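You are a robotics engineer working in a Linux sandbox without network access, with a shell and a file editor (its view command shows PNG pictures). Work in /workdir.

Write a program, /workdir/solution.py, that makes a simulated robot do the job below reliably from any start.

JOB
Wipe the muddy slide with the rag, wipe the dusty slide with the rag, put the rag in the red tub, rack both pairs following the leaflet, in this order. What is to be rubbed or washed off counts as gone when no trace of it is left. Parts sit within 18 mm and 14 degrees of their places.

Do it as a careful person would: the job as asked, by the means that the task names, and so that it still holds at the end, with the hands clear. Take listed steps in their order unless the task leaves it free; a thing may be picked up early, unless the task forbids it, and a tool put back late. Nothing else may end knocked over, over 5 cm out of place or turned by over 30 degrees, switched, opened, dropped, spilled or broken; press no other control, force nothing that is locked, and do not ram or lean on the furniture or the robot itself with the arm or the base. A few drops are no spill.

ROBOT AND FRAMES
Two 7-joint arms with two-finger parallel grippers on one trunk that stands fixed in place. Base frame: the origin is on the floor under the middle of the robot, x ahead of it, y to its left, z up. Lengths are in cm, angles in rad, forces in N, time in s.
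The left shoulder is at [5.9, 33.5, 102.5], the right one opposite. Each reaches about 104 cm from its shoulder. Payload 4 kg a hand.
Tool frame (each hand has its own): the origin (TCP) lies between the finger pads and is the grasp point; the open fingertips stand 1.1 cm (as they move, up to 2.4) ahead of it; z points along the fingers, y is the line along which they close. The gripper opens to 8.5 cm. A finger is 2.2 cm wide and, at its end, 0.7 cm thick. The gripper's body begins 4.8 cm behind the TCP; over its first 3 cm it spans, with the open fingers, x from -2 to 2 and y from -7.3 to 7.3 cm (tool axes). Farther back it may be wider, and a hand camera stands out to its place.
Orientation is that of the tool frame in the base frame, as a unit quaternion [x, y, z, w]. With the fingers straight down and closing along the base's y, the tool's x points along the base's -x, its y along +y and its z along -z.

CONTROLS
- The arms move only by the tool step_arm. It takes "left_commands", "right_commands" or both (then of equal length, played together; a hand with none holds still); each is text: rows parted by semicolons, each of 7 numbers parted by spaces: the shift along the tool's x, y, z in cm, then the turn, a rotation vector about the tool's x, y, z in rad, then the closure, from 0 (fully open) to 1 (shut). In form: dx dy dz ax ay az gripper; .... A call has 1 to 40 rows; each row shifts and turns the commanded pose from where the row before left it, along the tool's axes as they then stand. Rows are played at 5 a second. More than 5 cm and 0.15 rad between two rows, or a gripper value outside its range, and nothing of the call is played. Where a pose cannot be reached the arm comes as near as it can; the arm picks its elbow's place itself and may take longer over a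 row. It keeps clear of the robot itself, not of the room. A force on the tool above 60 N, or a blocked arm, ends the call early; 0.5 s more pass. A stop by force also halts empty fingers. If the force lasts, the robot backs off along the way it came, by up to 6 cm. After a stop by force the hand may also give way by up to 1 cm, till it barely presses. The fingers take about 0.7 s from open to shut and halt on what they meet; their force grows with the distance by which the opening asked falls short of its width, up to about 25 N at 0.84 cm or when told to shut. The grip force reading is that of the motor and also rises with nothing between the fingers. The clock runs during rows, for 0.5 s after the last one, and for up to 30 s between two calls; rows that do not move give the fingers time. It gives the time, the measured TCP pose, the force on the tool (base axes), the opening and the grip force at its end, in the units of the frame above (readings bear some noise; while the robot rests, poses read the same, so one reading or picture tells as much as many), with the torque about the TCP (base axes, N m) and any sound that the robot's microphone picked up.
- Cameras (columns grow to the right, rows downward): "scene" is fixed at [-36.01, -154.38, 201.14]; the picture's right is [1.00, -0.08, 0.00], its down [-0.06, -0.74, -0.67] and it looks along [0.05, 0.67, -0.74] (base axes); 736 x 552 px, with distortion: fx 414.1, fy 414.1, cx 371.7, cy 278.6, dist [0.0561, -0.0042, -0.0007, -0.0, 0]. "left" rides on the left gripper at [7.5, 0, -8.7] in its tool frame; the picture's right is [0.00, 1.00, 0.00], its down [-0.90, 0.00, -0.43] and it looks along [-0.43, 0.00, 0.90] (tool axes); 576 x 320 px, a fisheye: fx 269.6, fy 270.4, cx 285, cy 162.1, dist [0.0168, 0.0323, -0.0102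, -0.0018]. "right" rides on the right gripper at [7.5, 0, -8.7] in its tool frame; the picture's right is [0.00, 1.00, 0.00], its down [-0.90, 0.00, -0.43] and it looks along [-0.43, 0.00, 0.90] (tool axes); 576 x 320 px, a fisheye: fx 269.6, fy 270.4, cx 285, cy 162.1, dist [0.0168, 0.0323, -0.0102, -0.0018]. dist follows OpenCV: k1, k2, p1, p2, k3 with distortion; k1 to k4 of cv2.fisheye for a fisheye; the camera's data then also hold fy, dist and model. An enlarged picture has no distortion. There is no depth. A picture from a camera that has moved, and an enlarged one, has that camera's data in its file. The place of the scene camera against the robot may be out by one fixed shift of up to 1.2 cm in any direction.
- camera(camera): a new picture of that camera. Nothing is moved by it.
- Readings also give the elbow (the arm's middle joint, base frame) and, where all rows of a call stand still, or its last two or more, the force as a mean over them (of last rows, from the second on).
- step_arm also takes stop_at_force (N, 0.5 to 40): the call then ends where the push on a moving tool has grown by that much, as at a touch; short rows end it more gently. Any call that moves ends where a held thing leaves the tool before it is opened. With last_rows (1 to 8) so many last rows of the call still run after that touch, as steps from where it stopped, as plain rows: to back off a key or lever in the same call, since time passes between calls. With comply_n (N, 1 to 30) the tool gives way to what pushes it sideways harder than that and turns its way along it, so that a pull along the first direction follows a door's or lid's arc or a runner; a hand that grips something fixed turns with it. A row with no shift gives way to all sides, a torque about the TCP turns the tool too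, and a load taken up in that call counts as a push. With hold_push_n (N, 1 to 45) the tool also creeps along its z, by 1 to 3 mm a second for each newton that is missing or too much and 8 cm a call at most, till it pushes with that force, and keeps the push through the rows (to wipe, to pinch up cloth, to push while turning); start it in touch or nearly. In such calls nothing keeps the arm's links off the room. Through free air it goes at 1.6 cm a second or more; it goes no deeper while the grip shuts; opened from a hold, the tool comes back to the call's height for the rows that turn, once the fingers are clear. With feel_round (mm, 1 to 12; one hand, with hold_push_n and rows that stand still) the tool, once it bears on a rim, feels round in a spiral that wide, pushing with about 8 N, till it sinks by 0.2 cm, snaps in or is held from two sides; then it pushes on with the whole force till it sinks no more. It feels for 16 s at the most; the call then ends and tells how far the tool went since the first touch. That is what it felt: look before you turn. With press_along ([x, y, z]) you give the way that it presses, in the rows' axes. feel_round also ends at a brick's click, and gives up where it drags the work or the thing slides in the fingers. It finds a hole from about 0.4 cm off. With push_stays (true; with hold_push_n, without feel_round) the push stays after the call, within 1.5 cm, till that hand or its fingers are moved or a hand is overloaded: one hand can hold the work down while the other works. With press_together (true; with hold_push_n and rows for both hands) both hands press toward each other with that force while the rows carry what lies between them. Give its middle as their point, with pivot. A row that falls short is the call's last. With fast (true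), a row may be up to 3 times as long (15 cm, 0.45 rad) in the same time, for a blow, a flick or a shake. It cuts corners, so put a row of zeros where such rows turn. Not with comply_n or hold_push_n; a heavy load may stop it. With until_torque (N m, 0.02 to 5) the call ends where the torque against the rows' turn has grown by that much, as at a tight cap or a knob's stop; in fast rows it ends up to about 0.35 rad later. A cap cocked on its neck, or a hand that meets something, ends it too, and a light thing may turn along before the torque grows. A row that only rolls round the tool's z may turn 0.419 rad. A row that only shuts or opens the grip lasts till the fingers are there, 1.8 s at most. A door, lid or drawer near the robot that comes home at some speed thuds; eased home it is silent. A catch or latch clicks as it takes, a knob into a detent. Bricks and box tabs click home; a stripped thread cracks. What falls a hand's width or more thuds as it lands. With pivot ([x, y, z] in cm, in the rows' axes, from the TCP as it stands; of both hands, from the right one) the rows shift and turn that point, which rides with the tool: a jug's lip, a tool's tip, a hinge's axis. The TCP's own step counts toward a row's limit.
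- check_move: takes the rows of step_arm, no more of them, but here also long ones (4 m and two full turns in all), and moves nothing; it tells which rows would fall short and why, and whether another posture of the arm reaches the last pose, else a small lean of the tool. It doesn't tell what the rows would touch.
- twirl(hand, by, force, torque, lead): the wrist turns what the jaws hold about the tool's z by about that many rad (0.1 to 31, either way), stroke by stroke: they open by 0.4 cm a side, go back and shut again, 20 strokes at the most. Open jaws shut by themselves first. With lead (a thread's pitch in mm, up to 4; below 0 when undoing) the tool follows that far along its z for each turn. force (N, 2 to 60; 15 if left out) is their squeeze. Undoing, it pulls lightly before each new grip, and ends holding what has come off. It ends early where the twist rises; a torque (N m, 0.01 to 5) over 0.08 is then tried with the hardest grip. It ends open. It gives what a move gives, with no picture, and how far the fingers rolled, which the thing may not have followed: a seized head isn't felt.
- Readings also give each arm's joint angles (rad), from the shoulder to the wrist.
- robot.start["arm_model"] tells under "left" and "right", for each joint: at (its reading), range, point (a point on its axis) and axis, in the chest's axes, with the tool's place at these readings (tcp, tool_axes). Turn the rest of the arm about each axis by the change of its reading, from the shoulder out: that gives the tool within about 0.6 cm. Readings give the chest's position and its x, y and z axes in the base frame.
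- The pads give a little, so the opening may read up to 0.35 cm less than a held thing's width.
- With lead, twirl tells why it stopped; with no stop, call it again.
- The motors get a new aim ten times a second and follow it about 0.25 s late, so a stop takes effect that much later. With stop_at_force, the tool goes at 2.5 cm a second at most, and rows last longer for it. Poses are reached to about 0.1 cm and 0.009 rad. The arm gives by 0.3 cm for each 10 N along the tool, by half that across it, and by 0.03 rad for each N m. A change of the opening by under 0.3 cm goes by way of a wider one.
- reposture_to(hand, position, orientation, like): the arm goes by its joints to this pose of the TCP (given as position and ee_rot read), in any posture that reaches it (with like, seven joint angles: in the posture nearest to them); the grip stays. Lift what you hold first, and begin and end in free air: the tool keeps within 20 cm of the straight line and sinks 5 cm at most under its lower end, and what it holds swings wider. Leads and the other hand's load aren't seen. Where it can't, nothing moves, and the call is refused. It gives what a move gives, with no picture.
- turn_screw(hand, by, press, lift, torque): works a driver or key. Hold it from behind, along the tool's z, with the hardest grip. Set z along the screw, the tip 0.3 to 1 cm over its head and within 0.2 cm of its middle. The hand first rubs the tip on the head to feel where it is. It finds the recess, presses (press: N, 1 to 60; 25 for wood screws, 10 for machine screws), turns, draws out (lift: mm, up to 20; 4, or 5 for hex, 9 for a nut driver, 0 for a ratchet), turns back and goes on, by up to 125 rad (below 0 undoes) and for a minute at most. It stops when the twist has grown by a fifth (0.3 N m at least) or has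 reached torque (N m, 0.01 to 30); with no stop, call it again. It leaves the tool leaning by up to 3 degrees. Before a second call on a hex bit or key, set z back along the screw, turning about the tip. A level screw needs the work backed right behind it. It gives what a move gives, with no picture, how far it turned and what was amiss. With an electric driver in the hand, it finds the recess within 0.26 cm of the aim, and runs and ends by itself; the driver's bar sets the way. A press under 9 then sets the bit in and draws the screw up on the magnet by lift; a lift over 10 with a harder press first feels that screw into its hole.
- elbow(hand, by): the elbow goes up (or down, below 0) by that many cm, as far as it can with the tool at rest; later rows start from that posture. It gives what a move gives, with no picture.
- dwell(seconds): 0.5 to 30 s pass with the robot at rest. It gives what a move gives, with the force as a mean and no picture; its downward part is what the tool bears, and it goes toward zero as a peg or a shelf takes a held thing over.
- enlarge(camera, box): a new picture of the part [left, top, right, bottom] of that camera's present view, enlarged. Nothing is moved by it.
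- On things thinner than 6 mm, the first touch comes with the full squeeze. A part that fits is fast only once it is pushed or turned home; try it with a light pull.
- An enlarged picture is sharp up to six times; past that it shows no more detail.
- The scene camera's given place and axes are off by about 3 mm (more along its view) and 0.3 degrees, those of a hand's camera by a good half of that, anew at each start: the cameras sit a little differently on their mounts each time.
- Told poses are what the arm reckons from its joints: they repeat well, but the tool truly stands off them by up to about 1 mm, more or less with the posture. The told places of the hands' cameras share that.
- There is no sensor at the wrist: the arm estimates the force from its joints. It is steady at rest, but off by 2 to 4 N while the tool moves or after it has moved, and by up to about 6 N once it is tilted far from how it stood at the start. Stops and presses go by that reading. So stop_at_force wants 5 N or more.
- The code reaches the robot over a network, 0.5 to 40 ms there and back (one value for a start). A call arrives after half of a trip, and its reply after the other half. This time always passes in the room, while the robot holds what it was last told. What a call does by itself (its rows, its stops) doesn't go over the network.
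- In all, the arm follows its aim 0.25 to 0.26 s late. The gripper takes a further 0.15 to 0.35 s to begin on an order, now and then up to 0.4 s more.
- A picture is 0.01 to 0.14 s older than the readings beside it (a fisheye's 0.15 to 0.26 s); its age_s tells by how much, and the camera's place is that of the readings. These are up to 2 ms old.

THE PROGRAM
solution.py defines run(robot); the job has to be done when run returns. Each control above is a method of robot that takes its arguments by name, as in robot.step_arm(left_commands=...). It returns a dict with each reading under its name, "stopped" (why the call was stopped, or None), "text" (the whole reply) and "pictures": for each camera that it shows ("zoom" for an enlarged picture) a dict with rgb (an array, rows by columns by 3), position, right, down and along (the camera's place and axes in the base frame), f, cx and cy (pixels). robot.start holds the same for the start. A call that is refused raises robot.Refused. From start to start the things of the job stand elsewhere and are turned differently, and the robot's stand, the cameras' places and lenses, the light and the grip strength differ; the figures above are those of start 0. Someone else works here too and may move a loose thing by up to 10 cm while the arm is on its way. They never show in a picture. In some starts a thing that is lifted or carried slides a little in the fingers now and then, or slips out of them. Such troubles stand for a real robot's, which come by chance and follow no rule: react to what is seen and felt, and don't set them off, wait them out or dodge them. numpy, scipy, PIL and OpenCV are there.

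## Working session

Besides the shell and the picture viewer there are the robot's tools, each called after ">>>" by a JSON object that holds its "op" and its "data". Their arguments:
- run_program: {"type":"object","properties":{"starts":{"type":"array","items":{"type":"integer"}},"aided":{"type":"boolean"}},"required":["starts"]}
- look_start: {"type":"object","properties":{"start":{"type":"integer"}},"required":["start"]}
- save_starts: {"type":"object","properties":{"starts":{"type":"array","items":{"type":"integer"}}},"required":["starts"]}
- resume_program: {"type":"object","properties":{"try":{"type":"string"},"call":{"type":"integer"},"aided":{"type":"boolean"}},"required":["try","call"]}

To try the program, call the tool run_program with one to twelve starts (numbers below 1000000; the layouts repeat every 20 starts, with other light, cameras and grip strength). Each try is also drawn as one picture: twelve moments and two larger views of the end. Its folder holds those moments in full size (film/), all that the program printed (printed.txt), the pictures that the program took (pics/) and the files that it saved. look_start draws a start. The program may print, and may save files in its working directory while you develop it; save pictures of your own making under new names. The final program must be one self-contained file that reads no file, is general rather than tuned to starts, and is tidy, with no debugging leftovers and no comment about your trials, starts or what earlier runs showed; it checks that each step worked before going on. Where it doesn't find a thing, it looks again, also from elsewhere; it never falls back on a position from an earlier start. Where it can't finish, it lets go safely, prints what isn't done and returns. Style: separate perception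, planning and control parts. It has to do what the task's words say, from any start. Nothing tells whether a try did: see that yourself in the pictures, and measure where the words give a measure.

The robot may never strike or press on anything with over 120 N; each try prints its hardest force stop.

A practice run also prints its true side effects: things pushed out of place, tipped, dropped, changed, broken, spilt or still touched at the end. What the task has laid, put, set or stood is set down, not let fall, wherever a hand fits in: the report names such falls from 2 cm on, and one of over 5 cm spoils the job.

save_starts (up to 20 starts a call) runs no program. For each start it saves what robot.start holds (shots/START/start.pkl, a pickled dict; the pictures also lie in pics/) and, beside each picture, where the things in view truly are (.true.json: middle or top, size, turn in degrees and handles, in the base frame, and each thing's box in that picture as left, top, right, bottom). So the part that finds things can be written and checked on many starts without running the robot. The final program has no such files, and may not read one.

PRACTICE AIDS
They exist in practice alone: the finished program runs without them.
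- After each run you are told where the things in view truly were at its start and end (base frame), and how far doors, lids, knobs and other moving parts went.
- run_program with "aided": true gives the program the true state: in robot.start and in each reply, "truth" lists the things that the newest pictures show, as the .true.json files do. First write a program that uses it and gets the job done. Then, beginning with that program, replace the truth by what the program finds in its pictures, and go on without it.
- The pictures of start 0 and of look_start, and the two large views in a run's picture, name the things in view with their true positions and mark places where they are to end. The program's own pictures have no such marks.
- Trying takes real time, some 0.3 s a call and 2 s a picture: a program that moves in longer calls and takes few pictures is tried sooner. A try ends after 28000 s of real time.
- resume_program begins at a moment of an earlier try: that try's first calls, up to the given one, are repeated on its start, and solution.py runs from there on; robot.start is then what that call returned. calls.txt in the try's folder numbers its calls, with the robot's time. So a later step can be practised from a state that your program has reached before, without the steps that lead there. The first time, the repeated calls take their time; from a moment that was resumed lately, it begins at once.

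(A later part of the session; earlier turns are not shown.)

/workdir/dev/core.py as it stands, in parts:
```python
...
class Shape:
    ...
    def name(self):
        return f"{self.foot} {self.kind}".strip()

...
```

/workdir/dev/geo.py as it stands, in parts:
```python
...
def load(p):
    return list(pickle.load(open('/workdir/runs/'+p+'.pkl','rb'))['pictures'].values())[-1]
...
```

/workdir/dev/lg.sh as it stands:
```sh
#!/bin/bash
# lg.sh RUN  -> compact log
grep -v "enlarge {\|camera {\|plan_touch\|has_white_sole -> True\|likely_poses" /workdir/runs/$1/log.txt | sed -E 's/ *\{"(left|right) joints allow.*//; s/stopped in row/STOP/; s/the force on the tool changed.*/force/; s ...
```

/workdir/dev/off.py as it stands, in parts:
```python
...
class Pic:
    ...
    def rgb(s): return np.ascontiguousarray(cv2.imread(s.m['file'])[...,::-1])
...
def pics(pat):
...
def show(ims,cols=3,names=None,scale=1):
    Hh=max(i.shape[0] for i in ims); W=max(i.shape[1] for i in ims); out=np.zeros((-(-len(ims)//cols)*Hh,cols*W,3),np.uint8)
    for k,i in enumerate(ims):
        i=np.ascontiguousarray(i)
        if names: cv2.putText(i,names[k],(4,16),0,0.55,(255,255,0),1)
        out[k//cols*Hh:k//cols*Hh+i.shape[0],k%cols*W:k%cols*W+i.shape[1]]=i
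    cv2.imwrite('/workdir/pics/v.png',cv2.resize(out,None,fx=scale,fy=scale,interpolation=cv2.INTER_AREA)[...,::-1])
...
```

>>> {"op": "run_program", "data": {"starts": [34,35,36,37,38,39,40,41], "aided": true}}

```text
start 34: the program ran to its end; ended at 419 s after 221 calls; force stops 0; side effects: none; picture: runs/018_start34/film.png
truly, at the start (base frame, cm): rag middle [50.2, -23.6, 74.6], its own corners [[39.7, -14.5, 74.1], [40.0, -32.3, 74.1], [60.9, -28.2, 74.1], [60.1, -18.1, 74.1]], 74% lying open; muddy slide middle [50.8, 0.8, 76.8], turned 5.0 degrees; dusty slide middle [48.6, 21.4, 76.8], turned -4.0 degrees; tub top [71.5, -27.0, 74.4], turned -90.0 degrees; left small clog middle [48.5, 11.4, 76.6], turned -170.0 degrees; right small clog middle [51.5, -10.1, 76.6], turned -177.0 degrees; bamboo slat middle [50.6, -39.9, 74.4], turned -90.0 degrees; heel cushion middle [62.0, 36.3, 74.4], turned 90.0 degrees
truly, at the end (base frame, cm): rag middle [71.5, -27.2, 75.9], its own corners [[77.4, -29.7, 75.4], [69.5, -24.7, 74.5], [66.2, -29.8, 74.5], [72.0, -28.1, 74.5]], 32% lying open; muddy slide middle [69.6, 16.0, 81.4], turned -1.0 degrees; dusty slide middle [70.0, 7.8, 81.4], turned 0.0 degrees; tub top [71.5, -27.0, 74.4], turned -90.0 degrees; left small clog middle [69.7, -0.6, 81.2], turned 0.0 degrees; right small clog middle [69.8, -8.6, 81.2], turned 1.0 degrees; bamboo post middle [67.0, -42.6, 82.9], turned -90.0 degrees; bamboo post middle [67.0, -48.2, 82.9], turned -90.0 degrees; bamboo slat middle [50.7, -45.2, 74.4], turned -90.0 degrees; bamboo post middle [67.0, -53.8, 82.9], turned -90.0 degrees; bamboo slat middle [50.8, -50.5, 74.4], turned -90.0 degrees; bamboo slat middle [50.6, -39.9,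 74.4], turned -90.0 degrees; bamboo slat middle [50.9, -55.8, 74.4], turned -90.0 degrees; bamboo post middle [67.0, -59.4, 82.9], turned -90.0 degrees; heel cushion middle [62.0, 36.3, 74.4], turned 90.0 degrees; bamboo slat middle [51.0, -61.1, 74.4], turned -90.0 degrees
test drop at [47.  1. 88.]
While trying to wipe the muddy slide: the rag slipped out of the right hand
While trying to rack the right clog: the shoe slipped out of the right hand
The job is done.
t 419.1 calls 221

start 35: the program ran to its end; ended at 325 s after 168 calls; force stops 0; side effects: none; picture: runs/018_start35/film.png
truly, at the start (base frame, cm): rag middle [55.2, -23.6, 74.6], its own corners [[44.7, -14.5, 74.1], [45.0, -32.3, 74.1], [65.9, -28.2, 74.1], [65.1, -18.1, 74.1]], 74% lying open; muddy slide middle [52.9, 0.1, 76.8], turned -2.0 degrees; dusty slide middle [56.7, 27.7, 76.8], turned -74.0 degrees; tub top [76.5, -27.0, 74.4], turned -90.0 degrees; left small clog middle [55.9, 12.6, 76.6], turned -178.0 degrees; right small clog middle [51.6, -8.8, 76.6], turned -178.0 degrees; heel cushion middle [67.0, 36.3, 74.4], turned 90.0 degrees; ball cushion middle [74.5, 36.3, 74.4], turned 90.0 degrees; right footbed middle [72.5, 43.8, 74.4], turned 0.0 degrees; bamboo slat middle [55.7, -39.9, 74.4], turned -90.0 degrees
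truly, at the end (base frame, cm): rag middle [76.5, -24.9, 75.9], its own corners [[70.4, -28.9, 75.5], [76.2, -31.2, 74.6], [77.6, -27.8, 74.5], [79.9, -26.0, 74.7]], 29% lying open; muddy slide middle [75.0, 15.7, 81.4], turned 0.0 degrees; dusty slide middle [74.7, 7.5, 81.4], turned 0.0 degrees; tub top [76.5, -27.0, 74.4], turned -90.0 degrees; left small clog middle [74.5, -0.7, 81.2], turned 0.0 degrees; right small clog middle [74.9, -8.6, 81.2], turned 0.0 degrees; bamboo slat middle [55.7, -45.2, 74.4], turned -90.0 degrees; bamboo slat middle [55.7, -39.9, 74.4], turned -90.0 degrees; bamboo slat middle [55.8, -50.5, 74.4], turned -90.0 degrees; bamboo post middle [72.0, -42.6, 82.9], turned -90.0 degrees; bamboo post middle [72.0, -48.2, 82.9], turned -90.0 degrees; bamboo slat middle [55.9, -55.8, 74.4], turned -90.0 degrees; bamboo post middle [72.0, -53.8, 82.9], turned -90.0 degrees; bamboo slat middle [56.0, -61.1, 74.4], turned -90.0 degrees; bamboo post middle [72.0, -59.4, 82.9], turned -90.0 degrees; heel cushion middle [67.0, 36.3, 74.4], turned 90.0 degrees
test drop at [55. 31. 85.]
The job is done.
t 324.7 calls 168

start 36: the program ran to its end; ended at 409 s after 225 calls; force stops 0; side effects: none; picture: runs/018_start36/film.png
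truly, at the start (base frame, cm): rag middle [55.2, -23.6, 74.6], its own corners [[44.7, -14.5, 74.1], [45.0, -32.3, 74.1], [65.9, -28.2, 74.1], [65.1, -18.1, 74.1]], 74% lying open; muddy slide middle [53.1, 1.0, 76.8], turned 8.0 degrees; dusty slide middle [53.9, 20.9, 76.8], turned 6.0 degrees; tub top [76.5, -27.0, 74.4], turned -90.0 degrees; left small clog middle [55.7, 11.0, 76.6], turned -178.0 degrees; right small clog middle [52.8, -10.1, 76.6], turned 177.0 degrees; heel cushion middle [67.0, 36.3, 74.4], turned 90.0 degrees; ball cushion middle [74.5, 36.3, 74.4], turned 90.0 degrees; bamboo sandal stand middle [76.0, 3.5, 79.0], turned -90.0 degrees; right footbed middle [72.6, 43.8, 74.4], turned 0.0 degrees
truly, at the end (base frame, cm): rag middle [76.2, -27.5, 76.9], its own corners [[73.1, -20.2, 74.8], [69.9, -28.5, 74.6], [80.6, -32.3, 74.5], [76.8, -24.5, 74.5]], 27% lying open; muddy slide middle [74.8, 15.9, 81.4], turned 0.0 degrees; dusty slide middle [74.8, 7.6, 81.4], turned 0.0 degrees; tub top [76.5, -27.0, 74.4], turned -90.0 degrees; left small clog middle [75.4, -0.6, 81.2], turned -1.0 degrees; right small clog middle [75.1, -8.7, 81.2], turned 0.0 degrees; bamboo slat middle [55.7, -45.1, 74.4], turned -89.0 degrees; bamboo slat middle [55.6, -39.9, 74.4], turned -90.0 degrees; bamboo slat middle [55.8, -50.5, 74.4], turned -90.0 degrees; bamboo post middle [72.0, -42.6, 82.9], turned -90.0 degrees; bamboo post middle [72.0, -48.2, 82.9], turned -90.0 degrees; bamboo slat middle [55.9, -55.8, 74.4], turned -90.0 degrees; bamboo post middle [72.0, -53.8, 82.9], turned -90.0 degrees; bamboo slat middle [56.0, -61.1, 74.4], turned -90.0 degrees; bamboo post middle [72.0, -59.4, 82.9], turned -90.0 degrees; heel cushion middle [67.0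, 36.3, 74.4], turned 90.0 degrees
test drop at [ 57. -43. 100.]
While trying to put the rag in the red tub: the rag slipped out of the right hand
While trying to rack the left slide: the left slide has moved
While trying to rack the left slide: the left slide has moved
The job is done.
t 408.9 calls 225

start 37: the program ran to its end; ended at 313 s after 168 calls; force stops 0; side effects: none; picture: runs/018_start37/film.png
truly, at the start (base frame, cm): rag middle [55.2, -18.6, 74.6], its own corners [[44.7, -9.5, 74.1], [45.0, -27.3, 74.1], [65.9, -23.2, 74.1], [65.1, -13.1, 74.1]], 74% lying open; muddy slide middle [54.3, 6.5, 76.8], turned 2.0 degrees; dusty slide middle [53.6, 24.4, 76.8], turned -3.0 degrees; tub top [76.5, -22.0, 74.4], turned -90.0 degrees; left small clog middle [55.1, 15.3, 76.6], turned 177.0 degrees; right small clog middle [52.3, -4.5, 76.6], turned -173.0 degrees; heel cushion middle [67.0, 41.3, 74.4], turned 90.0 degrees; bamboo slat middle [55.6, -34.9, 74.4], turned -90.0 degrees
truly, at the end (base frame, cm): rag middle [77.8, -23.4, 76.1], its own corners [[70.6, -16.8, 75.0], [72.3, -25.2, 74.6], [81.0, -26.1, 74.5], [81.2, -21.9, 74.5]], 28% lying open; muddy slide middle [74.8, 20.7, 81.4], turned 1.0 degrees; dusty slide middle [74.9, 12.6, 81.4], turned 1.0 degrees; tub top [76.5, -22.0, 74.4], turned -90.0 degrees; left small clog middle [75.1, 3.9, 81.2], turned -1.0 degrees; right small clog middle [74.9, -3.8, 81.2], turned 1.0 degrees; bamboo slat middle [55.8, -45.5, 74.4], turned -90.0 degrees; bamboo slat middle [55.7, -40.2, 74.4], turned -90.0 degrees; bamboo slat middle [55.9, -50.8, 74.4], turned -90.0 degrees; bamboo slat middle [55.6, -34.9, 74.4], turned -90.0 degrees; bamboo post middle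 [72.0, -43.2, 82.9], turned -90.0 degrees; bamboo post middle [72.0, -48.8, 82.9], turned -90.0 degrees; bamboo slat middle [56.0, -56.1, 74.4], turned -90.0 degrees; bamboo post middle [72.0, -37.6, 82.9], turned -90.0 degrees; bamboo post middle [72.0, -54.4, 82.9], turned -90.0 degrees; heel cushion middle [67.0, 41.3, 74.4], turned 90.0 degrees
test drop at [50. 25. 83.]
The job is done.
t 312.7 calls 168

start 38: the program ran to its end; ended at 426 s after 217 calls; force stops 0; side effects: none; picture: runs/018_start38/film.png
truly, at the start (base frame, cm): rag middle [55.2, -23.6, 74.6], its own corners [[44.7, -14.5, 74.1], [45.0, -32.3, 74.1], [65.9, -28.2, 74.1], [65.1, -18.1, 74.1]], 74% lying open; muddy slide middle [54.1, 1.2, 76.8], turned 3.0 degrees; dusty slide middle [55.7, 21.3, 76.8], turned 15.0 degrees; tub top [76.5, -27.0, 74.4], turned -90.0 degrees; left small clog middle [54.8, 10.8, 76.6], turned -179.0 degrees; right small clog middle [55.4, -10.5, 76.6], turned 175.0 degrees; heel cushion middle [67.0, 36.3, 74.4], turned 90.0 degrees; bamboo slat middle [55.6, -39.9, 74.4], turned -90.0 degrees; red tub middle [76.5, -27.0, 76.0], turned -90.0 degrees; bamboo post middle [72.0, -42.6, 82.9], turned -90.0 degrees; bamboo slat middle [55.7, -45.2, 74.4], turned -90.0 degrees; ball cushion middle [74.5, 36.3, 74.4], turned 90.0 degrees; bamboo sandal stand middle [76.0, 3.5, 79.0], turned -90.0 degrees; right footbed middle [72.6, 43.8, 74.4], turned 0.0 degrees; bamboo post middle [72.0, -48.2, 82.9], turned -90.0 degrees; bamboo slat middle [55.8, -50.5, 74.4], turned -90.0 degrees
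truly, at the end (base frame, cm): rag middle [77.1, -26.9, 75.9], its own corners [[77.8, -20.4, 74.8], [71.6, -26.3, 74.7], [81.0, -26.7, 74.5], [83.8, -26.5, 74.6]], 27% lying open; muddy slide middle [74.7, 16.1, 81.4], turned 0.0 degrees; dusty slide middle [74.9, 7.8, 81.4], turned 0.0 degrees; tub top [76.5, -27.0, 74.4], turned -90.0 degrees; left small clog middle [75.0, -0.6, 81.2], turned -1.0 degrees; right small clog middle [74.7, -8.5, 81.2], turned 0.0 degrees; bamboo slat middle [55.7, -45.2, 74.4], turned -90.0 degrees; bamboo slat middle [55.6, -39.9, 74.4], turned -90.0 degrees; bamboo slat middle [55.8, -50.5, 74.4], turned -90.0 degrees; bamboo post middle [72.0, -42.6, 82.9], turned -90.0 degrees; bamboo post middle [72.0, -48.2, 82.9], turned -90.0 degrees; bamboo slat middle [55.9, -55.8, 74.4], turned -90.0 degrees; bamboo post middle [72.0, -53.8, 82.9], turned -90.0 degrees; bamboo slat middle [56.0, -61.1, 74.4], turned -90.0 degrees; bamboo post middle [72.0, -59.4, 82.9], turned -90.0 degrees; heel cushion middle [67.0, 36.3, 74.4], turned 90.0 degrees
test drop at [ 50. -12.  98.]
While trying to wipe the muddy slide: the rag slipped out of the right hand
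The job is done.
t 425.7 calls 217

start 39: the program ran to its end; ended at 372 s after 185 calls; force stops 0; side effects: none; picture: runs/018_start39/film.png
truly, at the start (base frame, cm): rag middle [50.2, -8.6, 74.6], its own corners [[39.7, 0.5, 74.1], [40.0, -17.3, 74.1], [60.9, -13.2, 74.1], [60.1, -3.1, 74.1]], 74% lying open; muddy slide middle [50.6, 15.6, 76.8], turned 1.0 degrees; dusty slide middle [48.0, 42.4, 76.8], turned -134.0 degrees; tub top [71.5, -12.0, 74.4], turned -90.0 degrees; left small clog middle [51.4, 24.5, 76.6], turned 179.0 degrees; right small clog middle [51.6, 5.5, 76.6], turned -179.0 degrees; heel cushion middle [62.0, 51.3, 74.4], turned 90.0 degrees; ball cushion middle [69.5, 51.3, 74.4], turned 90.0 degrees; right footbed middle [67.5, 58.8, 74.4], turned 0.0 degrees; bamboo sandal stand middle [71.0, 18.5, 79.0], turned -90.0 degrees
truly, at the end (base frame, cm): rag middle [71.8, -11.3, 76.0], its own corners [[70.1, -7.7, 74.5], [64.0, -12.6, 74.5], [71.5, -17.2, 74.8], [79.1, -11.6, 74.5]], 31% lying open; muddy slide middle [69.7, 30.8, 81.4], turned 0.0 degrees; dusty slide middle [70.2, 22.8, 81.4], turned 0.0 degrees; tub top [71.5, -12.0, 74.4], turned -90.0 degrees; left small clog middle [70.3, 14.2, 81.2], turned 0.0 degrees; right small clog middle [69.9, 6.3, 81.2], turned 0.0 degrees; bamboo post middle [67.0, -44.4, 82.9], turned -90.0 degrees; bamboo post middle [67.0, -38.8, 82.9], turned -90.0 degrees; bamboo slat middle [51.0, -46.1, 74.4], turned -90.0 degrees; bamboo slat middle [50.9, -40.8, 74.4], turned -90.0 degrees; bamboo post middle [67.0, -33.2, 82.9], turned -90.0 degrees; bamboo slat middle [50.8, -35.5, 74.4], turned -90.0 degrees; heel cushion middle [62.0, 51.3, 74.4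], turned 90.0 degrees; bamboo slat middle [50.7, -30.2, 74.4], turned -90.0 degrees; bamboo post middle [67.0, -27.6, 82.9], turned -90.0 degrees; post holder middle [67.0, -36.0, 75.2], turned -90.0 degrees
test drop at [ 72. -12.  88.]
While trying to put the rag in the red tub: the rag slipped out of the left hand
The job is done.
t 372.3 calls 185

start 40: the program ran to its end; ended at 414 s after 227 calls; force stops 0; side effects: none; picture: runs/018_start40/film.png
truly, at the start (base frame, cm): rag middle [60.2, -28.6, 74.6], its own corners [[49.7, -19.5, 74.1], [50.0, -37.3, 74.1], [70.9, -33.2, 74.1], [70.1, -23.1, 74.1]], 74% lying open; muddy slide middle [59.0, -3.8, 76.8], turned -6.0 degrees; dusty slide middle [59.2, 19.9, 76.8], turned -86.0 degrees; tub top [81.5, -32.0, 74.4], turned -90.0 degrees; left small clog middle [59.9, 5.9, 76.6], turned 177.0 degrees; right small clog middle [60.5, -15.4, 76.6], turned -174.0 degrees; heel cushion middle [72.0, 31.3, 74.4], turned 90.0 degrees; bamboo slat middle [60.7, -44.9, 74.4], turned -90.0 degrees; bamboo slat middle [60.7, -50.2, 74.4], turned -90.0 degrees; ball cushion middle [79.5, 31.3, 74.4], turned 90.0 degrees; bamboo post middle [77.0, -47.6, 82.9], turned -90.0 degrees
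truly, at the end (base frame, cm): rag middle [82.9, -30.9, 76.1], its own corners [[86.8, -31.5, 74.5], [83.3, -29.9, 74.7], [79.3, -32.0, 74.5], [84.1, -35.9, 74.8]], 31% lying open; muddy slide middle [79.9, 10.7, 81.4], turned -2.0 degrees; dusty slide middle [79.8, 2.9, 81.4], turned 0.0 degrees; tub top [81.5, -32.0, 74.4], turned -90.0 degrees; left small clog middle [80.0, -5.9, 81.2], turned -1.0 degrees; right small clog middle [79.7, -13.7, 81.2], turned 2.0 degrees; bamboo slat middle [60.7, -44.9, 74.4], turned -90.0 degrees; bamboo slat middle [60.7, -50.2, 74.4], turned -90.0 degrees; bamboo slat middle [60.8, -55.5, 74.4], turned -90.0 degrees; bamboo slat middle [60.9, -60.8, 74.4], turned -90.0 degrees; bamboo post middle [77.0, -47.6, 82.9], turned -90.0 degrees; bamboo post middle [77.0, -53.2, 82.9], turned -90.0 degrees; bamboo slat middle [61.0, -66.1, 74.4], turned -90.0 degrees; bamboo post middle [77.0, -58.8, 82.9], turned -90.0 degrees; heel cushion middle [72.0, 31.3, 74.4], turned 90.0 degrees; right sandal sole middle [77.5, 48.2, 75.4], turned 0.0 degrees
test drop at [55. -3. 96.]
While trying to wipe the muddy slide: the rag slipped out of the right hand
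While trying to rack the left clog: the shoe slipped out of the right hand
The job is done.
t 414.1 calls 227

start 41: the program ran to its end; ended at 414 s after 213 calls; force stops 0; side effects: none; picture: runs/018_start41/film.png
truly, at the start (base frame, cm): rag middle [55.2, -28.6, 74.6], its own corners [[44.7, -19.5, 74.1], [45.0, -37.3, 74.1], [65.9, -33.2, 74.1], [65.1, -23.1, 74.1]], 74% lying open; muddy slide middle [52.0, -3.3, 76.8], turned 3.0 degrees; dusty slide middle [54.8, 16.8, 76.8], turned -1.0 degrees; tub top [76.5, -32.0, 74.4], turned -90.0 degrees; left small clog middle [55.8, 7.1, 76.6], turned 177.0 degrees; right small clog middle [55.5, -14.4, 76.6], turned 180.0 degrees; heel cushion middle [67.0, 31.3, 74.4], turned 90.0 degrees; ball cushion middle [74.5, 31.3, 74.4], turned 90.0 degrees; right footbed middle [72.5, 38.8, 74.4], turned 0.0 degrees
truly, at the end (base frame, cm): rag middle [76.1, -32.0, 76.5], its own corners [[69.8, -26.7, 75.8], [73.0, -34.5, 74.9], [83.2, -30.6, 74.5], [79.9, -28.3, 74.5]], 28% lying open; muddy slide middle [74.5, 11.0, 81.4], turned 0.0 degrees; dusty slide middle [75.0, 2.6, 81.4], turned 0.0 degrees; tub top [76.5, -32.0, 74.4], turned -90.0 degrees; left small clog middle [74.7, -5.5, 81.2], turned -2.0 degrees; right small clog middle [74.7, -13.3, 81.2], turned 1.0 degrees; bamboo slat middle [55.7, -44.9, 74.4], turned -90.0 degrees; bamboo slat middle [55.7, -50.2, 74.4], turned -90.0 degrees; bamboo post middle [72.0, -47.6, 82.9], turned -90.0 degrees; bamboo slat middle [55.8, -55.5, 74.4], turned -90.0 degrees; bamboo post middle [72.0, -53.2, 82.9], turned -90.0 degrees; bamboo slat middle [55.9, -60.8, 74.4], turned -90.0 degrees; bamboo post middle [72.0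, -58.8, 82.9], turned -90.0 degrees; heel cushion middle [67.0, 31.3, 74.4], turned 90.0 degrees; bamboo slat middle [56.0, -66.1, 74.4], turned -90.0 degrees; right sandal sole middle [72.5, 48.2, 75.4], turned 0.0 degrees
test drop at [ 49. -25. 100.]
While trying to wipe the muddy slide: the rag slipped out of the right hand
The job is done.
t 413.8 calls 213
```

```bash
cd /workdir/dev; for s in 38 41; do echo == $s; ./lg.sh 018_start$s | grep -A400 DROPPED | grep -E ">>|find_rag|rag_share|find_stain|rag_is|pick_rag/set|plan_pinch|wipe/lower|lower ->" | cut -c1-130 | head -48; done
```

```text
== 38
 >> wipe . muddy
 >> pick_rag .
 find_rag -> cloth [ 49.2 -13. 75.5] area 137
 find_rag -> cloth [ 49. -12.4 75.5] area 162
 plan_pinch -> pinch (45.80,-10.40,76.42 y0.0 s0) o5.9 level True c-2.61
 plan_pinch -> pinch (45.80,-12.80,76.42 y26.1 s0) o5.9 level True c-2.74
 find_rag -> cloth [ 48.8 -12.2 75.5] area 164
 plan_pinch -> pinch (46.00,-12.20,76.42 y26.5 s0) o5.9 level True c-2.90
 find_rag -> cloth [ 48.8 -13.4 75.5] area 172
 lower -> -0.30
 rag_share_below -> 0.78
 find_stain -> stain 0.038 [-4.4 0.3 2. ] seen 1.00
 lower -> 0.01
 find_stain -> stain 0.041 [-4.4 0.3 2. ] seen 1.00
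 >> wipe . dusty
 rag_share_below -> 0.76
 find_stain -> stain 0.324 [-3.9 0. 2. ] seen 1.00
 lower -> -0.09
 find_stain -> stain 0.031 [-4.3 -0.2 2. ] seen 1.00
 >> put_rag_away .
 rag_share_below -> 0.94
 lower -> 0.07
 >> rag_is_in_tub . right
 find_rag -> cloth [ 77.4 -28.2 78. ] area 105
 rag_is_in_tub -> False
 >> put_rag_away .
 >> pick_rag .
 plan_pinch -> pinch (76.69,-26.84,76.90 y-40.7 s44) o5.9 level True c2.05
 plan_pinch -> pinch (77.76,-28.22,77.03 y0.0 s16) o5.9 level True c-3.51
 find_rag -> cloth [ 77.2 -28. 78. ] area 104
 plan_pinch -> pinch (77.56,-28.02,77.03 y0.0 s16) o5.9 level True c-3.51
 find_rag -> cloth [ 77.6 -28.8 78. ] area 90
 lower -> -0.24
 rag_share_below -> 0.99
 lower -> 0.04
 >> rag_is_in_tub . right
 find_rag -> cloth [ 76.6 -26.2 78. ] area 88
 rag_is_in_tub -> True
 >> rack . 1
 >> check_stand .
 lower -> 0.01
 lower -> 0.02
 lower -> 0.12
 >> check_stand .
 >> rack . 2
 lower -> 0.04
 lower -> 0.00
 lower -> 0.01
== 41
 >> wipe . muddy
 >> pick_rag .
 find_rag -> cloth [ 50. -27.8 75.5] area 193
 find_rag -> cloth [ 49.8 -27.6 75.5] area 157
 plan_pinch -> pinch (49.92,-27.77,76.65 y-54.3 s20) o5.9 level True c-2.91
 plan_pinch -> pinch (49.80,-27.60,76.42 y0.0 s0) o5.9 level True c-4.17
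 find_rag -> cloth [ 49.6 -27.4 75.5] area 156
 plan_pinch -> pinch (49.60,-27.40,76.42 y0.0 s0) o5.9 level True c-4.16
 find_rag -> cloth [ 49.6 -27.8 75.5] area 161
 lower -> -0.20
 rag_share_below -> 1.00
 find_stain -> stain 0.042 [-4.3 0.3 2. ] seen 1.00
 lower -> 0.05
 find_stain -> stain 0.043 [-4.3 0.3 2. ] seen 1.00
 >> wipe . dusty
 rag_share_below -> 1.00
 find_stain -> stain 0.333 [-3.8 -0. 2. ] seen 1.00
 lower -> 0.05
 find_stain -> stain 0.034 [-4.5 -0.2 2. ] seen 1.00
 >> put_rag_away .
 rag_share_below -> 1.00
 lower -> -0.01
 >> rag_is_in_tub . right
 find_rag -> cloth [ 77.3 -32. 78. ] area 110
 rag_is_in_tub -> False
 >> put_rag_away .
 >> pick_rag .
 plan_pinch -> None
 plan_pinch -> pinch (77.73,-32.01,77.03 y0.0 s16) o5.9 level True c-3.51
 find_rag -> cloth [ 77.5 -32.2 78. ] area 112
 plan_pinch -> pinch (77.93,-32.21,77.03 y0.0 s16) o5.9 level True c-3.51
 find_rag -> cloth [ 77.9 -32.2 78. ] area 94
 lower -> -0.34
 rag_share_below -> 0.92
 lower -> 0.02
 >> rag_is_in_tub . right
 find_rag -> cloth [ 75.8 -32. 78. ] area 92
 rag_is_in_tub -> True
 >> rack . 1
 >> check_stand .
 lower -> -0.02
 lower -> 0.07
 lower -> 0.08
 >> check_stand .
 >> rack . 2
 lower -> 0.00
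 lower -> -0.03
 lower -> 0.00
```

```bash
cd /workdir/dev; cat > t24.py <<'E'
from off import *
ims=[];names=[]
for r in ['018_start38','018_start41','018_start36']+[f'016_start{s}' for s in range(20,32)]:
    P=[p for p in pics(r) if p.m['cam']!='scene']
    for i,p in enumerate(P):
        if p.m['why'][-2:]==['rag_is_in_tub','look'] and i<len(P)-4:
            q=P[i-1]; im=q.rgb(); h,w=im.shape[:2]; sc=250/max(h,w)
            ims.append(cv2.resize(im,None,fx=sc,fy=sc,interpolation=cv2.INTER_AREA)); names.append(q.name[9:])
show(ims,6,names)
E
python t24.py
```

```text
(no output)
```

View /workdir/pics/v.png

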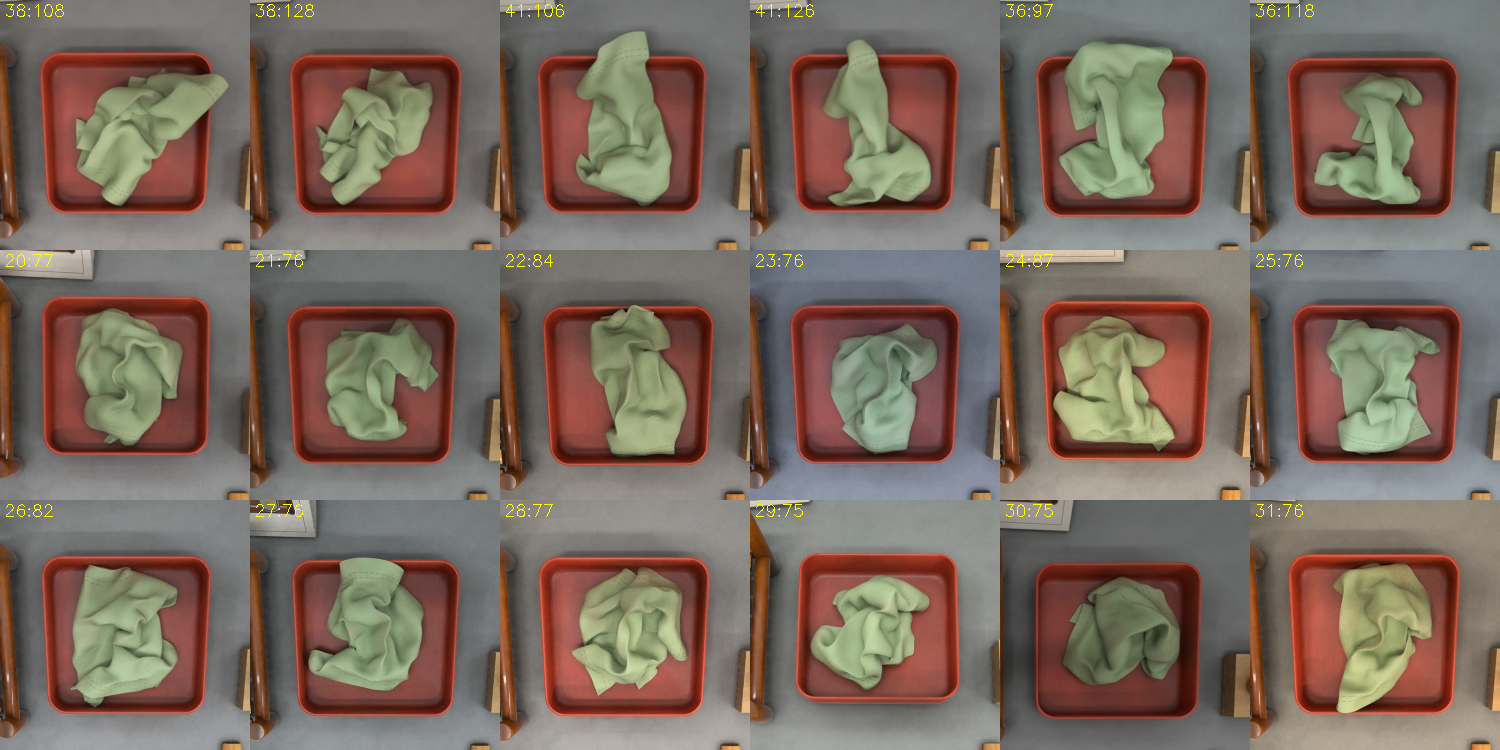

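```bash
cd /workdir/dev; cat leaf.py; ls ../pics ../shots | head -60; python - <<'E'
import json,glob
for f in sorted(glob.glob('/workdir/shots/3/**/*.true.json',recursive=True))[:3]:
    d=json.load(open(f)); d=d if isinstance(d,list) else d.get('things',d)
    for t in d:
        if any(k in t['name'] for k in ('slide','clog','leaf','goal','stand','place')): print(f.split('/')[-1],t)
E
```

```text
import pickle,numpy as np,cv2
im=pickle.load(open('runs/004_start5/leaf1b.pkl','rb'))['pictures']['zoom']['rgb'][::-1,::-1]
src=np.float32([[226.3,308.3],[455.3,316.3],[451.0,429.7],[223.5,420.7]])
S=30
dst=np.float32([[-17.8,-8.8],[17.8,-8.8],[17.8,8.8],[-17.8,8.8]])*S+[21*S,12*S]
H=cv2.getPerspectiveTransform(src,dst.astype(np.float32))
o=cv2.warpPerspective(np.ascontiguousarray(im),H,(42*S,24*S),flags=cv2.INTER_CUBIC)
for x in range(-20,21,2):
    cv2.line(o,((21+x)*S,0),((21+x)*S,24*S),(0,255,255),1); cv2.putText(o,str(x),((21+x)*S+2,12),0,0.45,(0,0,255))
for y in range(-10,11,2):
    cv2.line(o,(0,(12+y)*S),(42*S,(12+y)*S),(0,255,255),1); cv2.putText(o,str(-y),(2,(12+y)*S),0,0.45,(0,0,255))
cv2.imwrite('pics/v.png',o[...,::-1])
../pics:
leaf.png
m_left0.png
m_left1.png
m_right0.png
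m_right1.png
m_scene0.png
m_scene1.png
m_scene2.png
m_scene3.png
v.png
v1.png

../shots:
0
1
10
11
12
13
14
15
16
17
18
19
2
3
4
5
6
7
8
9
000_left.true.json {'name': 'muddy slide', 'centre': [55.7, 1.9, 76.8], 'size': [17.2, 6.6, 5.6], 'yaw': -1.0, 'tilt': 0, 'foot_top_z': [74.0, 79.6], 'box': [178, 116, 215, 201]}
000_left.true.json {'name': 'dusty slide', 'centre': [55.1, 21.9, 76.8], 'size': [17.2, 6.6, 5.6], 'yaw': 0.0, 'tilt': 0, 'foot_top_z': [74.0, 79.6], 'box': [283, 113, 317, 199]}
000_left.true.json {'name': 'left small clog', 'centre': [52.1, 11.8, 76.6], 'size': [16.1, 6.5, 5.1], 'yaw': -173.0, 'tilt': 0, 'foot_top_z': [74.0, 79.1], 'box': [222, 98, 265, 186]}
000_left.true.json {'name': 'right small clog', 'centre': [52.6, -8.9, 76.6], 'size': [16.1, 6.5, 5.1], 'yaw': -171.0, 'tilt': 0, 'foot_top_z': [74.0, 79.1], 'box': [118, 105, 168, 186]}
000_right.true.json {'name': 'muddy slide', 'centre': [55.7, 1.9, 76.8], 'size': [17.2, 6.6, 5.6], 'yaw': -1.0, 'tilt': 0, 'foot_top_z': [74.0, 79.6], 'box': [356, 108, 398, 196]}
000_right.true.json {'name': 'dusty slide', 'centre': [55.1, 21.9, 76.8], 'size': [17.2, 6.6, 5.6], 'yaw': 0.0, 'tilt': 0, 'foot_top_z': [74.0, 79.6], 'box': [444, 109, 484, 191]}
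000_right.true.json {'name': 'left small clog', 'centre': [52.1, 11.8, 76.6], 'size': [16.1, 6.5, 5.1], 'yaw': -173.0, 'tilt': 0, 'foot_top_z': [74.0, 79.1], 'box': [408, 94, 450, 178]}
000_right.true.json {'name': 'right small clog', 'centre': [52.6, -8.9, 76.6], 'size': [16.1, 6.5, 5.1], 'yaw': -171.0, 'tilt': 0, 'foot_top_z': [74.0, 79.1], 'box': [300, 92, 345, 181]}
000_scene.true.json {'name': 'muddy slide', 'centre': [55.7, 1.9, 76.8], 'size': [17.2, 6.6, 5.6], 'yaw': -1.0, 'tilt': 0, 'foot_top_z': [74.0, 79.6], 'box': [228, 301, 272, 319]}
000_scene.true.json {'name': 'dusty slide', 'centre': [55.1, 21.9, 76.8], 'size': [17.2, 6.6, 5.6], 'yaw': 0.0, 'tilt': 0, 'foot_top_z': [74.0, 79.6], 'box': [214, 335, 264, 356]}
000_scene.true.json {'name': 'left small clog', 'centre': [52.1, 11.8, 76.6], 'size': [16.1, 6.5, 5.1], 'yaw': -173.0, 'tilt': 0, 'foot_top_z': [74.0, 79.1], 'box': [232, 315, 275, 336]}
000_scene.true.json {'name': 'right small clog', 'centre': [52.6, -8.9, 76.6], 'size': [16.1, 6.5, 5.1], 'yaw': -171.0, 'tilt': 0, 'foot_top_z': [74.0, 79.1], 'box': [244, 286, 282, 303]}
```

```bash
cd /workdir/dev; cat > t25.py <<'E'
from off import *
ims=[];names=[]
for r in [f'016_start{s}' for s in range(20,32)]+[f'018_start{s}' for s in range(34,40)]:
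    p=[p for p in pics(r) if p.m['cam']=='scene'][-1]
    im=p.rgb(); h,w=im.shape[:2]; sc=330/max(h,w)
    ims.append(cv2.resize(im,None,fx=sc,fy=sc,interpolation=cv2.INTER_AREA)); names.append(r[9:])
show(ims,6,names)
E
python t25.py
```

```text
(no output)
```

View /workdir/pics/v.png

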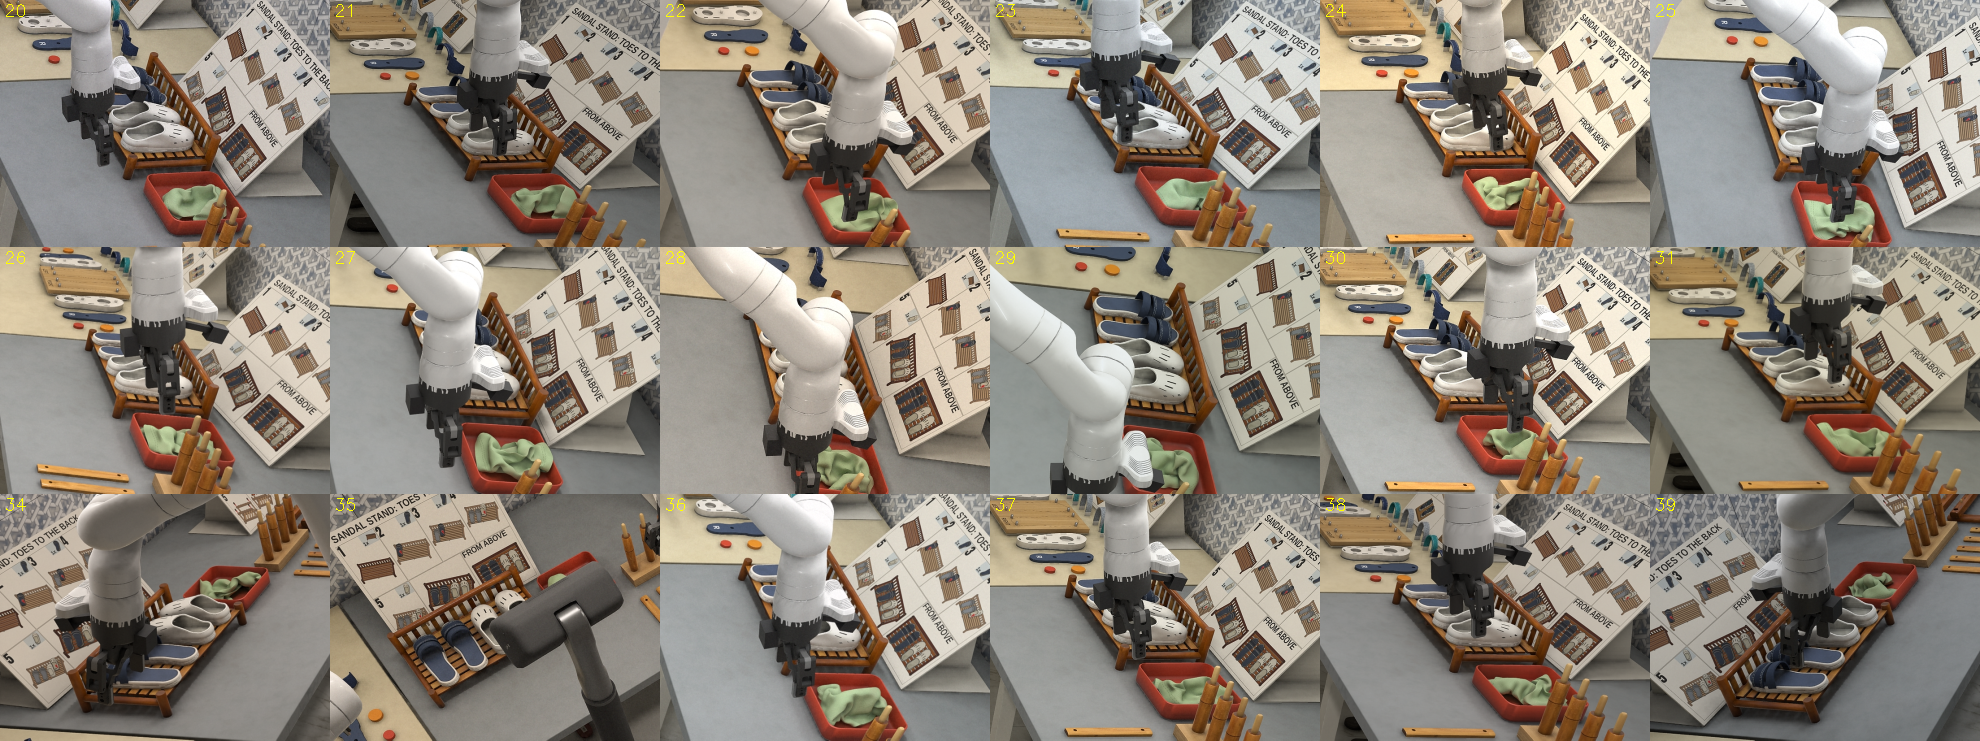

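View /workdir/pics/leaf.png

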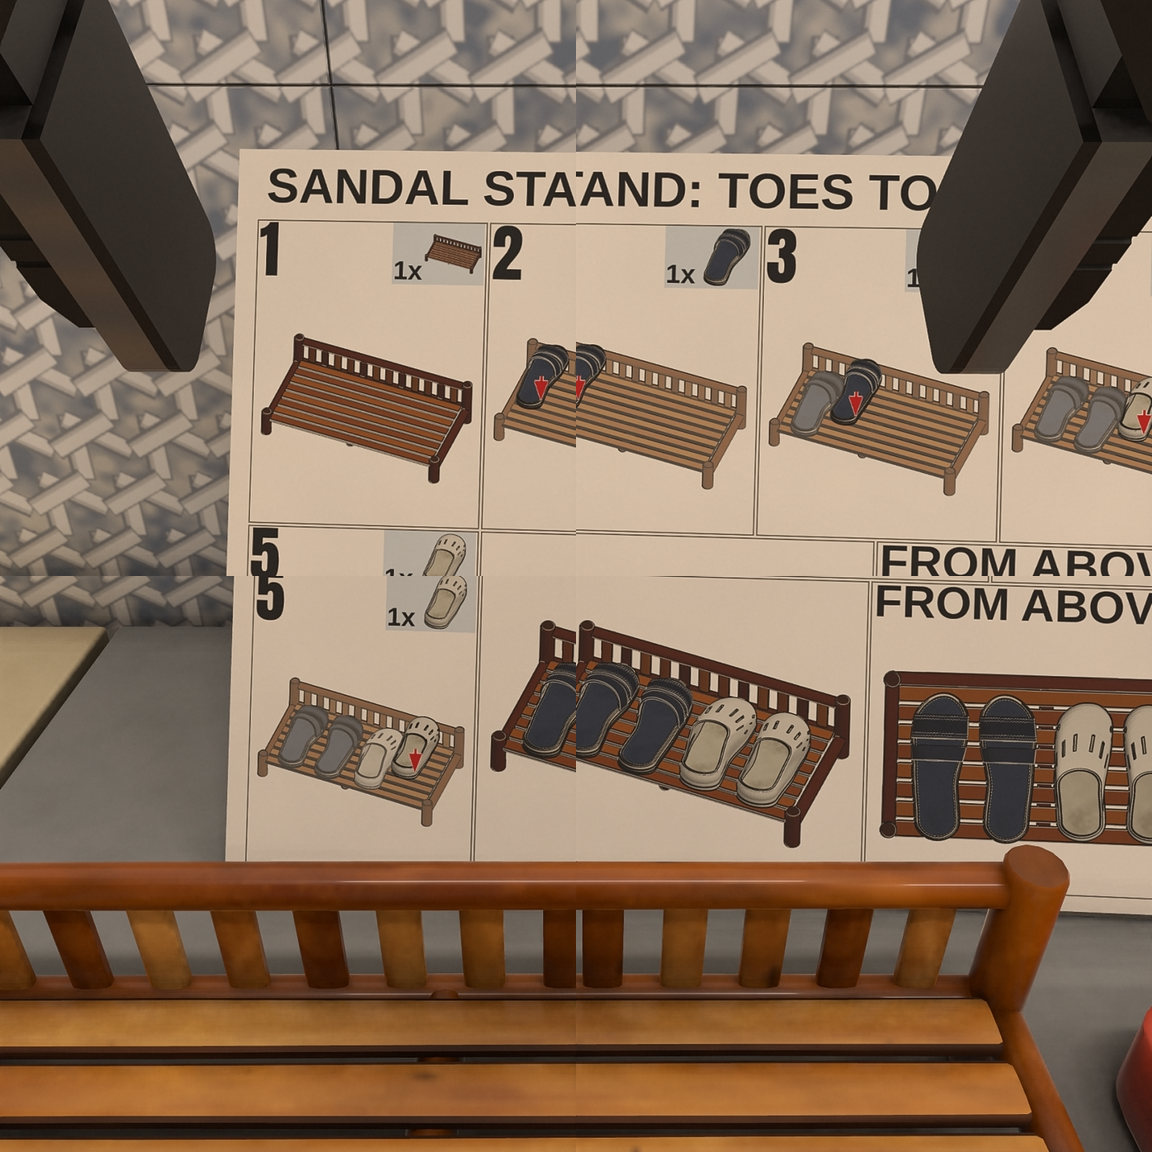

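```bash
cd /workdir/dev; cat t6.py; python - <<'E'
import json,glob,pickle,numpy as np
for s in range(20):
    T={}
    for f in glob.glob(f'/workdir/shots/{s}/**/*.true.json',recursive=True):
        d=json.load(open(f)); d=d if isinstance(d,list) else d.get('things',d)
        for t in d: T[t['name']]=t
    st=pickle.load(open(f'/workdir/shots/{s}/start.pkl','rb'))
    tub=np.array(T['tub']['top']); c=tub+[-.5,30.5,0]
    print(s,c[:2],tub[2],st['chest position'],[(np.round(np.array(T[n]['centre'])-c,0)[:2].tolist(),T[n]['yaw']) for n in ('dusty slide','left small clog','muddy slide','right small clog')])
E
```

```text
import json,time,sys
sys.path.insert(0,'/workdir/dev')
from core import *
NAMES={'muddy slide':('slide','left'),'dusty slide':('slide','right'),'left small clog':('clog','left'),'right small clog':('clog','right')}
def truth(i): return {t['name']:t for t in json.load(open(f'/workdir/shots/{i%20}/pics/000_scene.true.json'))['things']}
arms=[Arm('left',np.array([5.9,33.5,102.5])),Arm('right',np.array([5.9,-33.5,102.5]))]
def scene(i):
    th=truth(i); tub=Sighting(TUB,upright(*th['tub']['top'][:2],74,0),1,1,1); stand=Sighting(STAND,tub.pose.shifted([-.5,30.5,0]),1,1,1)
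    return tub,stand,{SHOES[k]:Sighting(SHOES[k],upright(*th[n]['centre'][:2],74,np.radians(th[n]['yaw'])),1,1,1) for n,k in NAMES.items()}
if __name__=='__main__':
  for i in range(20):
    tub,stand,sh=scene(i); out=f'{i:2d}'; t0=time.time()
    for kf,pl in LEAFLET.items():
        s=sh.pop(SHOES[kf]); goal=stand.pose@upright(*pl,DECK_HEIGHT,0); oth=[tub,*sh.values()]
        t=plan_transfer(arms,s,goal,oth,stand)
        if t is None:
            r=plan_stopover(arms,s,oth,stand,lambda p:plan_transfer(arms,replace(s,pose=p),goal,oth,stand)); out+=f' | STOP {r and r.goal.p.round()}'
        else:
            ob=Obstacles(oth,stand); r=plan_carry(t.arm,s.shape,t.hold,s.pose@t.hold,goal.shifted([-2,0,0])@t.hold,ob)
            way=[q for a,b in zip(r,r[1:]) for q in t.arm.path(a,b,3.0)]; sole=t.hold.inverse().apply(underside(s.shape))
            un=sum(np.ptp(ob.tops(q.apply(sole)))>.5 for q in way)
            out+=f' | {t.arm.name[0]} s{abs(np.degrees(t.hold.yaw)):.0f} t{np.degrees(np.arcsin(t.hold.R[0,2])):.0f} g{t.opening-t.width:.1f} h{[round(q.p[2]-74-t.hold.p[2]) for q in r[::2]]} {un}/{len(way)} {t.arm.strain(*way):.1f}'
        sh[s.shape]=replace(s,pose=goal)
    print(out,f'{time.time()-t0:.1f}s')
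0 [81.  -1.5] 74.4 [0.0, 0.01, 102.49] [([-22.0, 21.0], -86.0), ([-21.0, 7.0], 177.0), ([-22.0, -2.0], -6.0), ([-20.0, -14.0], -174.0)]
1 [76.  -1.5] 74.4 [0.01, 0.02, 102.48] [([-21.0, 18.0], -1.0), ([-20.0, 9.0], 177.0), ([-24.0, -2.0], 3.0), ([-20.0, -13.0], 180.0)]
2 [71.   8.5] 74.4 [0.01, -0.01, 102.48] [([-24.0, 18.0], -2.0), ([-22.0, 7.0], -179.0), ([-22.0, -2.0], 3.0), ([-20.0, -11.0], -180.0)]
3 [76.   3.5] 74.4 [0.0, 0.02, 102.5] [([-21.0, 18.0], 0.0), ([-24.0, 8.0], -173.0), ([-20.0, -2.0], -1.0), ([-23.0, -12.0], -171.0)]
4 [66.   3.5] 74.4 [-0.0, 0.0, 102.49] [([-24.0, 18.0], -1.0), ([-23.0, 9.0], 178.0), ([-23.0, -2.0], 2.0), ([-22.0, -12.0], -175.0)]
5 [66.   3.5] 74.4 [-0.0, -0.0, 102.48] [([-23.0, 17.0], 7.0), ([-22.0, 6.0], -178.0), ([-21.0, -3.0], -2.0), ([-24.0, -13.0], -178.0)]
6 [66.  13.5] 74.4 [-0.01, -0.01, 102.48] [([-22.0, 18.0], -3.0), ([-22.0, 8.0], 179.0), ([-21.0, -2.0], -3.0), ([-23.0, -12.0], -174.0)]
7 [76.   8.5] 74.4 [-0.01, -0.01, 102.48] [([-20.0, 18.0], -2.0), ([-22.0, 6.0], -178.0), ([-21.0, -3.0], 4.0), ([-22.0, -14.0], -180.0)]
8 [71.  13.5] 74.4 [-0.03, -0.01, 102.47] [([-29.0, 23.0], -21.0), ([-21.0, 6.0], 179.0), ([-21.0, -4.0], 0.0), ([-23.0, -13.0], -175.0)]
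9 [76.  18.5] 74.4 [-0.02, 0.02, 102.47] [([-20.0, 18.0], -5.0), ([-24.0, 6.0], -177.0), ([-22.0, -3.0], 0.0), ([-22.0, -12.0], 178.0)]
10 [71.  13.5] 74.4 [-0.01, -0.0, 102.48] [([-22.0, 21.0], 159.0), ([-23.0, 7.0], 178.0), ([-23.0, -2.0], 1.0), ([-20.0, -11.0], -177.0)]
11 [71.  -1.5] 74.4 [-0.0, -0.0, 102.48] [([-27.0, 22.0], -70.0), ([-23.0, 6.0], 176.0), ([-21.0, -3.0], 0.0), ([-22.0, -13.0], -178.0)]
12 [76.  18.5] 74.4 [-0.0, 0.02, 102.49] [([-27.0, 24.0], -29.0), ([-22.0, 7.0], -178.0), ([-22.0, -2.0], 3.0), ([-22.0, -12.0], 178.0)]
13 [71.  18.5] 74.4 [-0.01, -0.01, 102.48] [([-24.0, 18.0], -6.0), ([-22.0, 8.0], 178.0), ([-20.0, -2.0], -1.0), ([-20.0, -11.0], -179.0)]
14 [71.   3.5] 74.4 [-0.01, -0.01, 102.46] [([-22.0, 18.0], -4.0), ([-23.0, 8.0], -170.0), ([-20.0, -3.0], 5.0), ([-20.0, -14.0], -177.0)]
15 [76.   3.5] 74.4 [-0.0, -0.01, 102.47] [([-19.0, 24.0], -74.0), ([-20.0, 9.0], -178.0), ([-23.0, -3.0], -2.0), ([-24.0, -12.0], -178.0)]
16 [76.   3.5] 74.4 [0.01, -0.02, 102.48] [([-22.0, 17.0], 6.0), ([-20.0, 8.0], -178.0), ([-23.0, -2.0], 8.0), ([-23.0, -14.0], 177.0)]
17 [76.   8.5] 74.4 [-0.01, -0.01, 102.48] [([-22.0, 16.0], -3.0), ([-21.0, 7.0], 177.0), ([-22.0, -2.0], 2.0), ([-24.0, -13.0], -173.0)]
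18 [76.   3.5] 74.4 [0.0, -0.0, 102.47] [([-20.0, 18.0], 15.0), ([-21.0, 7.0], -179.0), ([-22.0, -2.0], 3.0), ([-21.0, -14.0], 175.0)]
19 [71.  18.5] 74.4 [0.01, 0.0, 102.48] [([-23.0, 24.0], -134.0), ([-20.0, 6.0], 179.0), ([-20.0, -3.0], 1.0), ([-19.0, -13.0], -179.0)]
```

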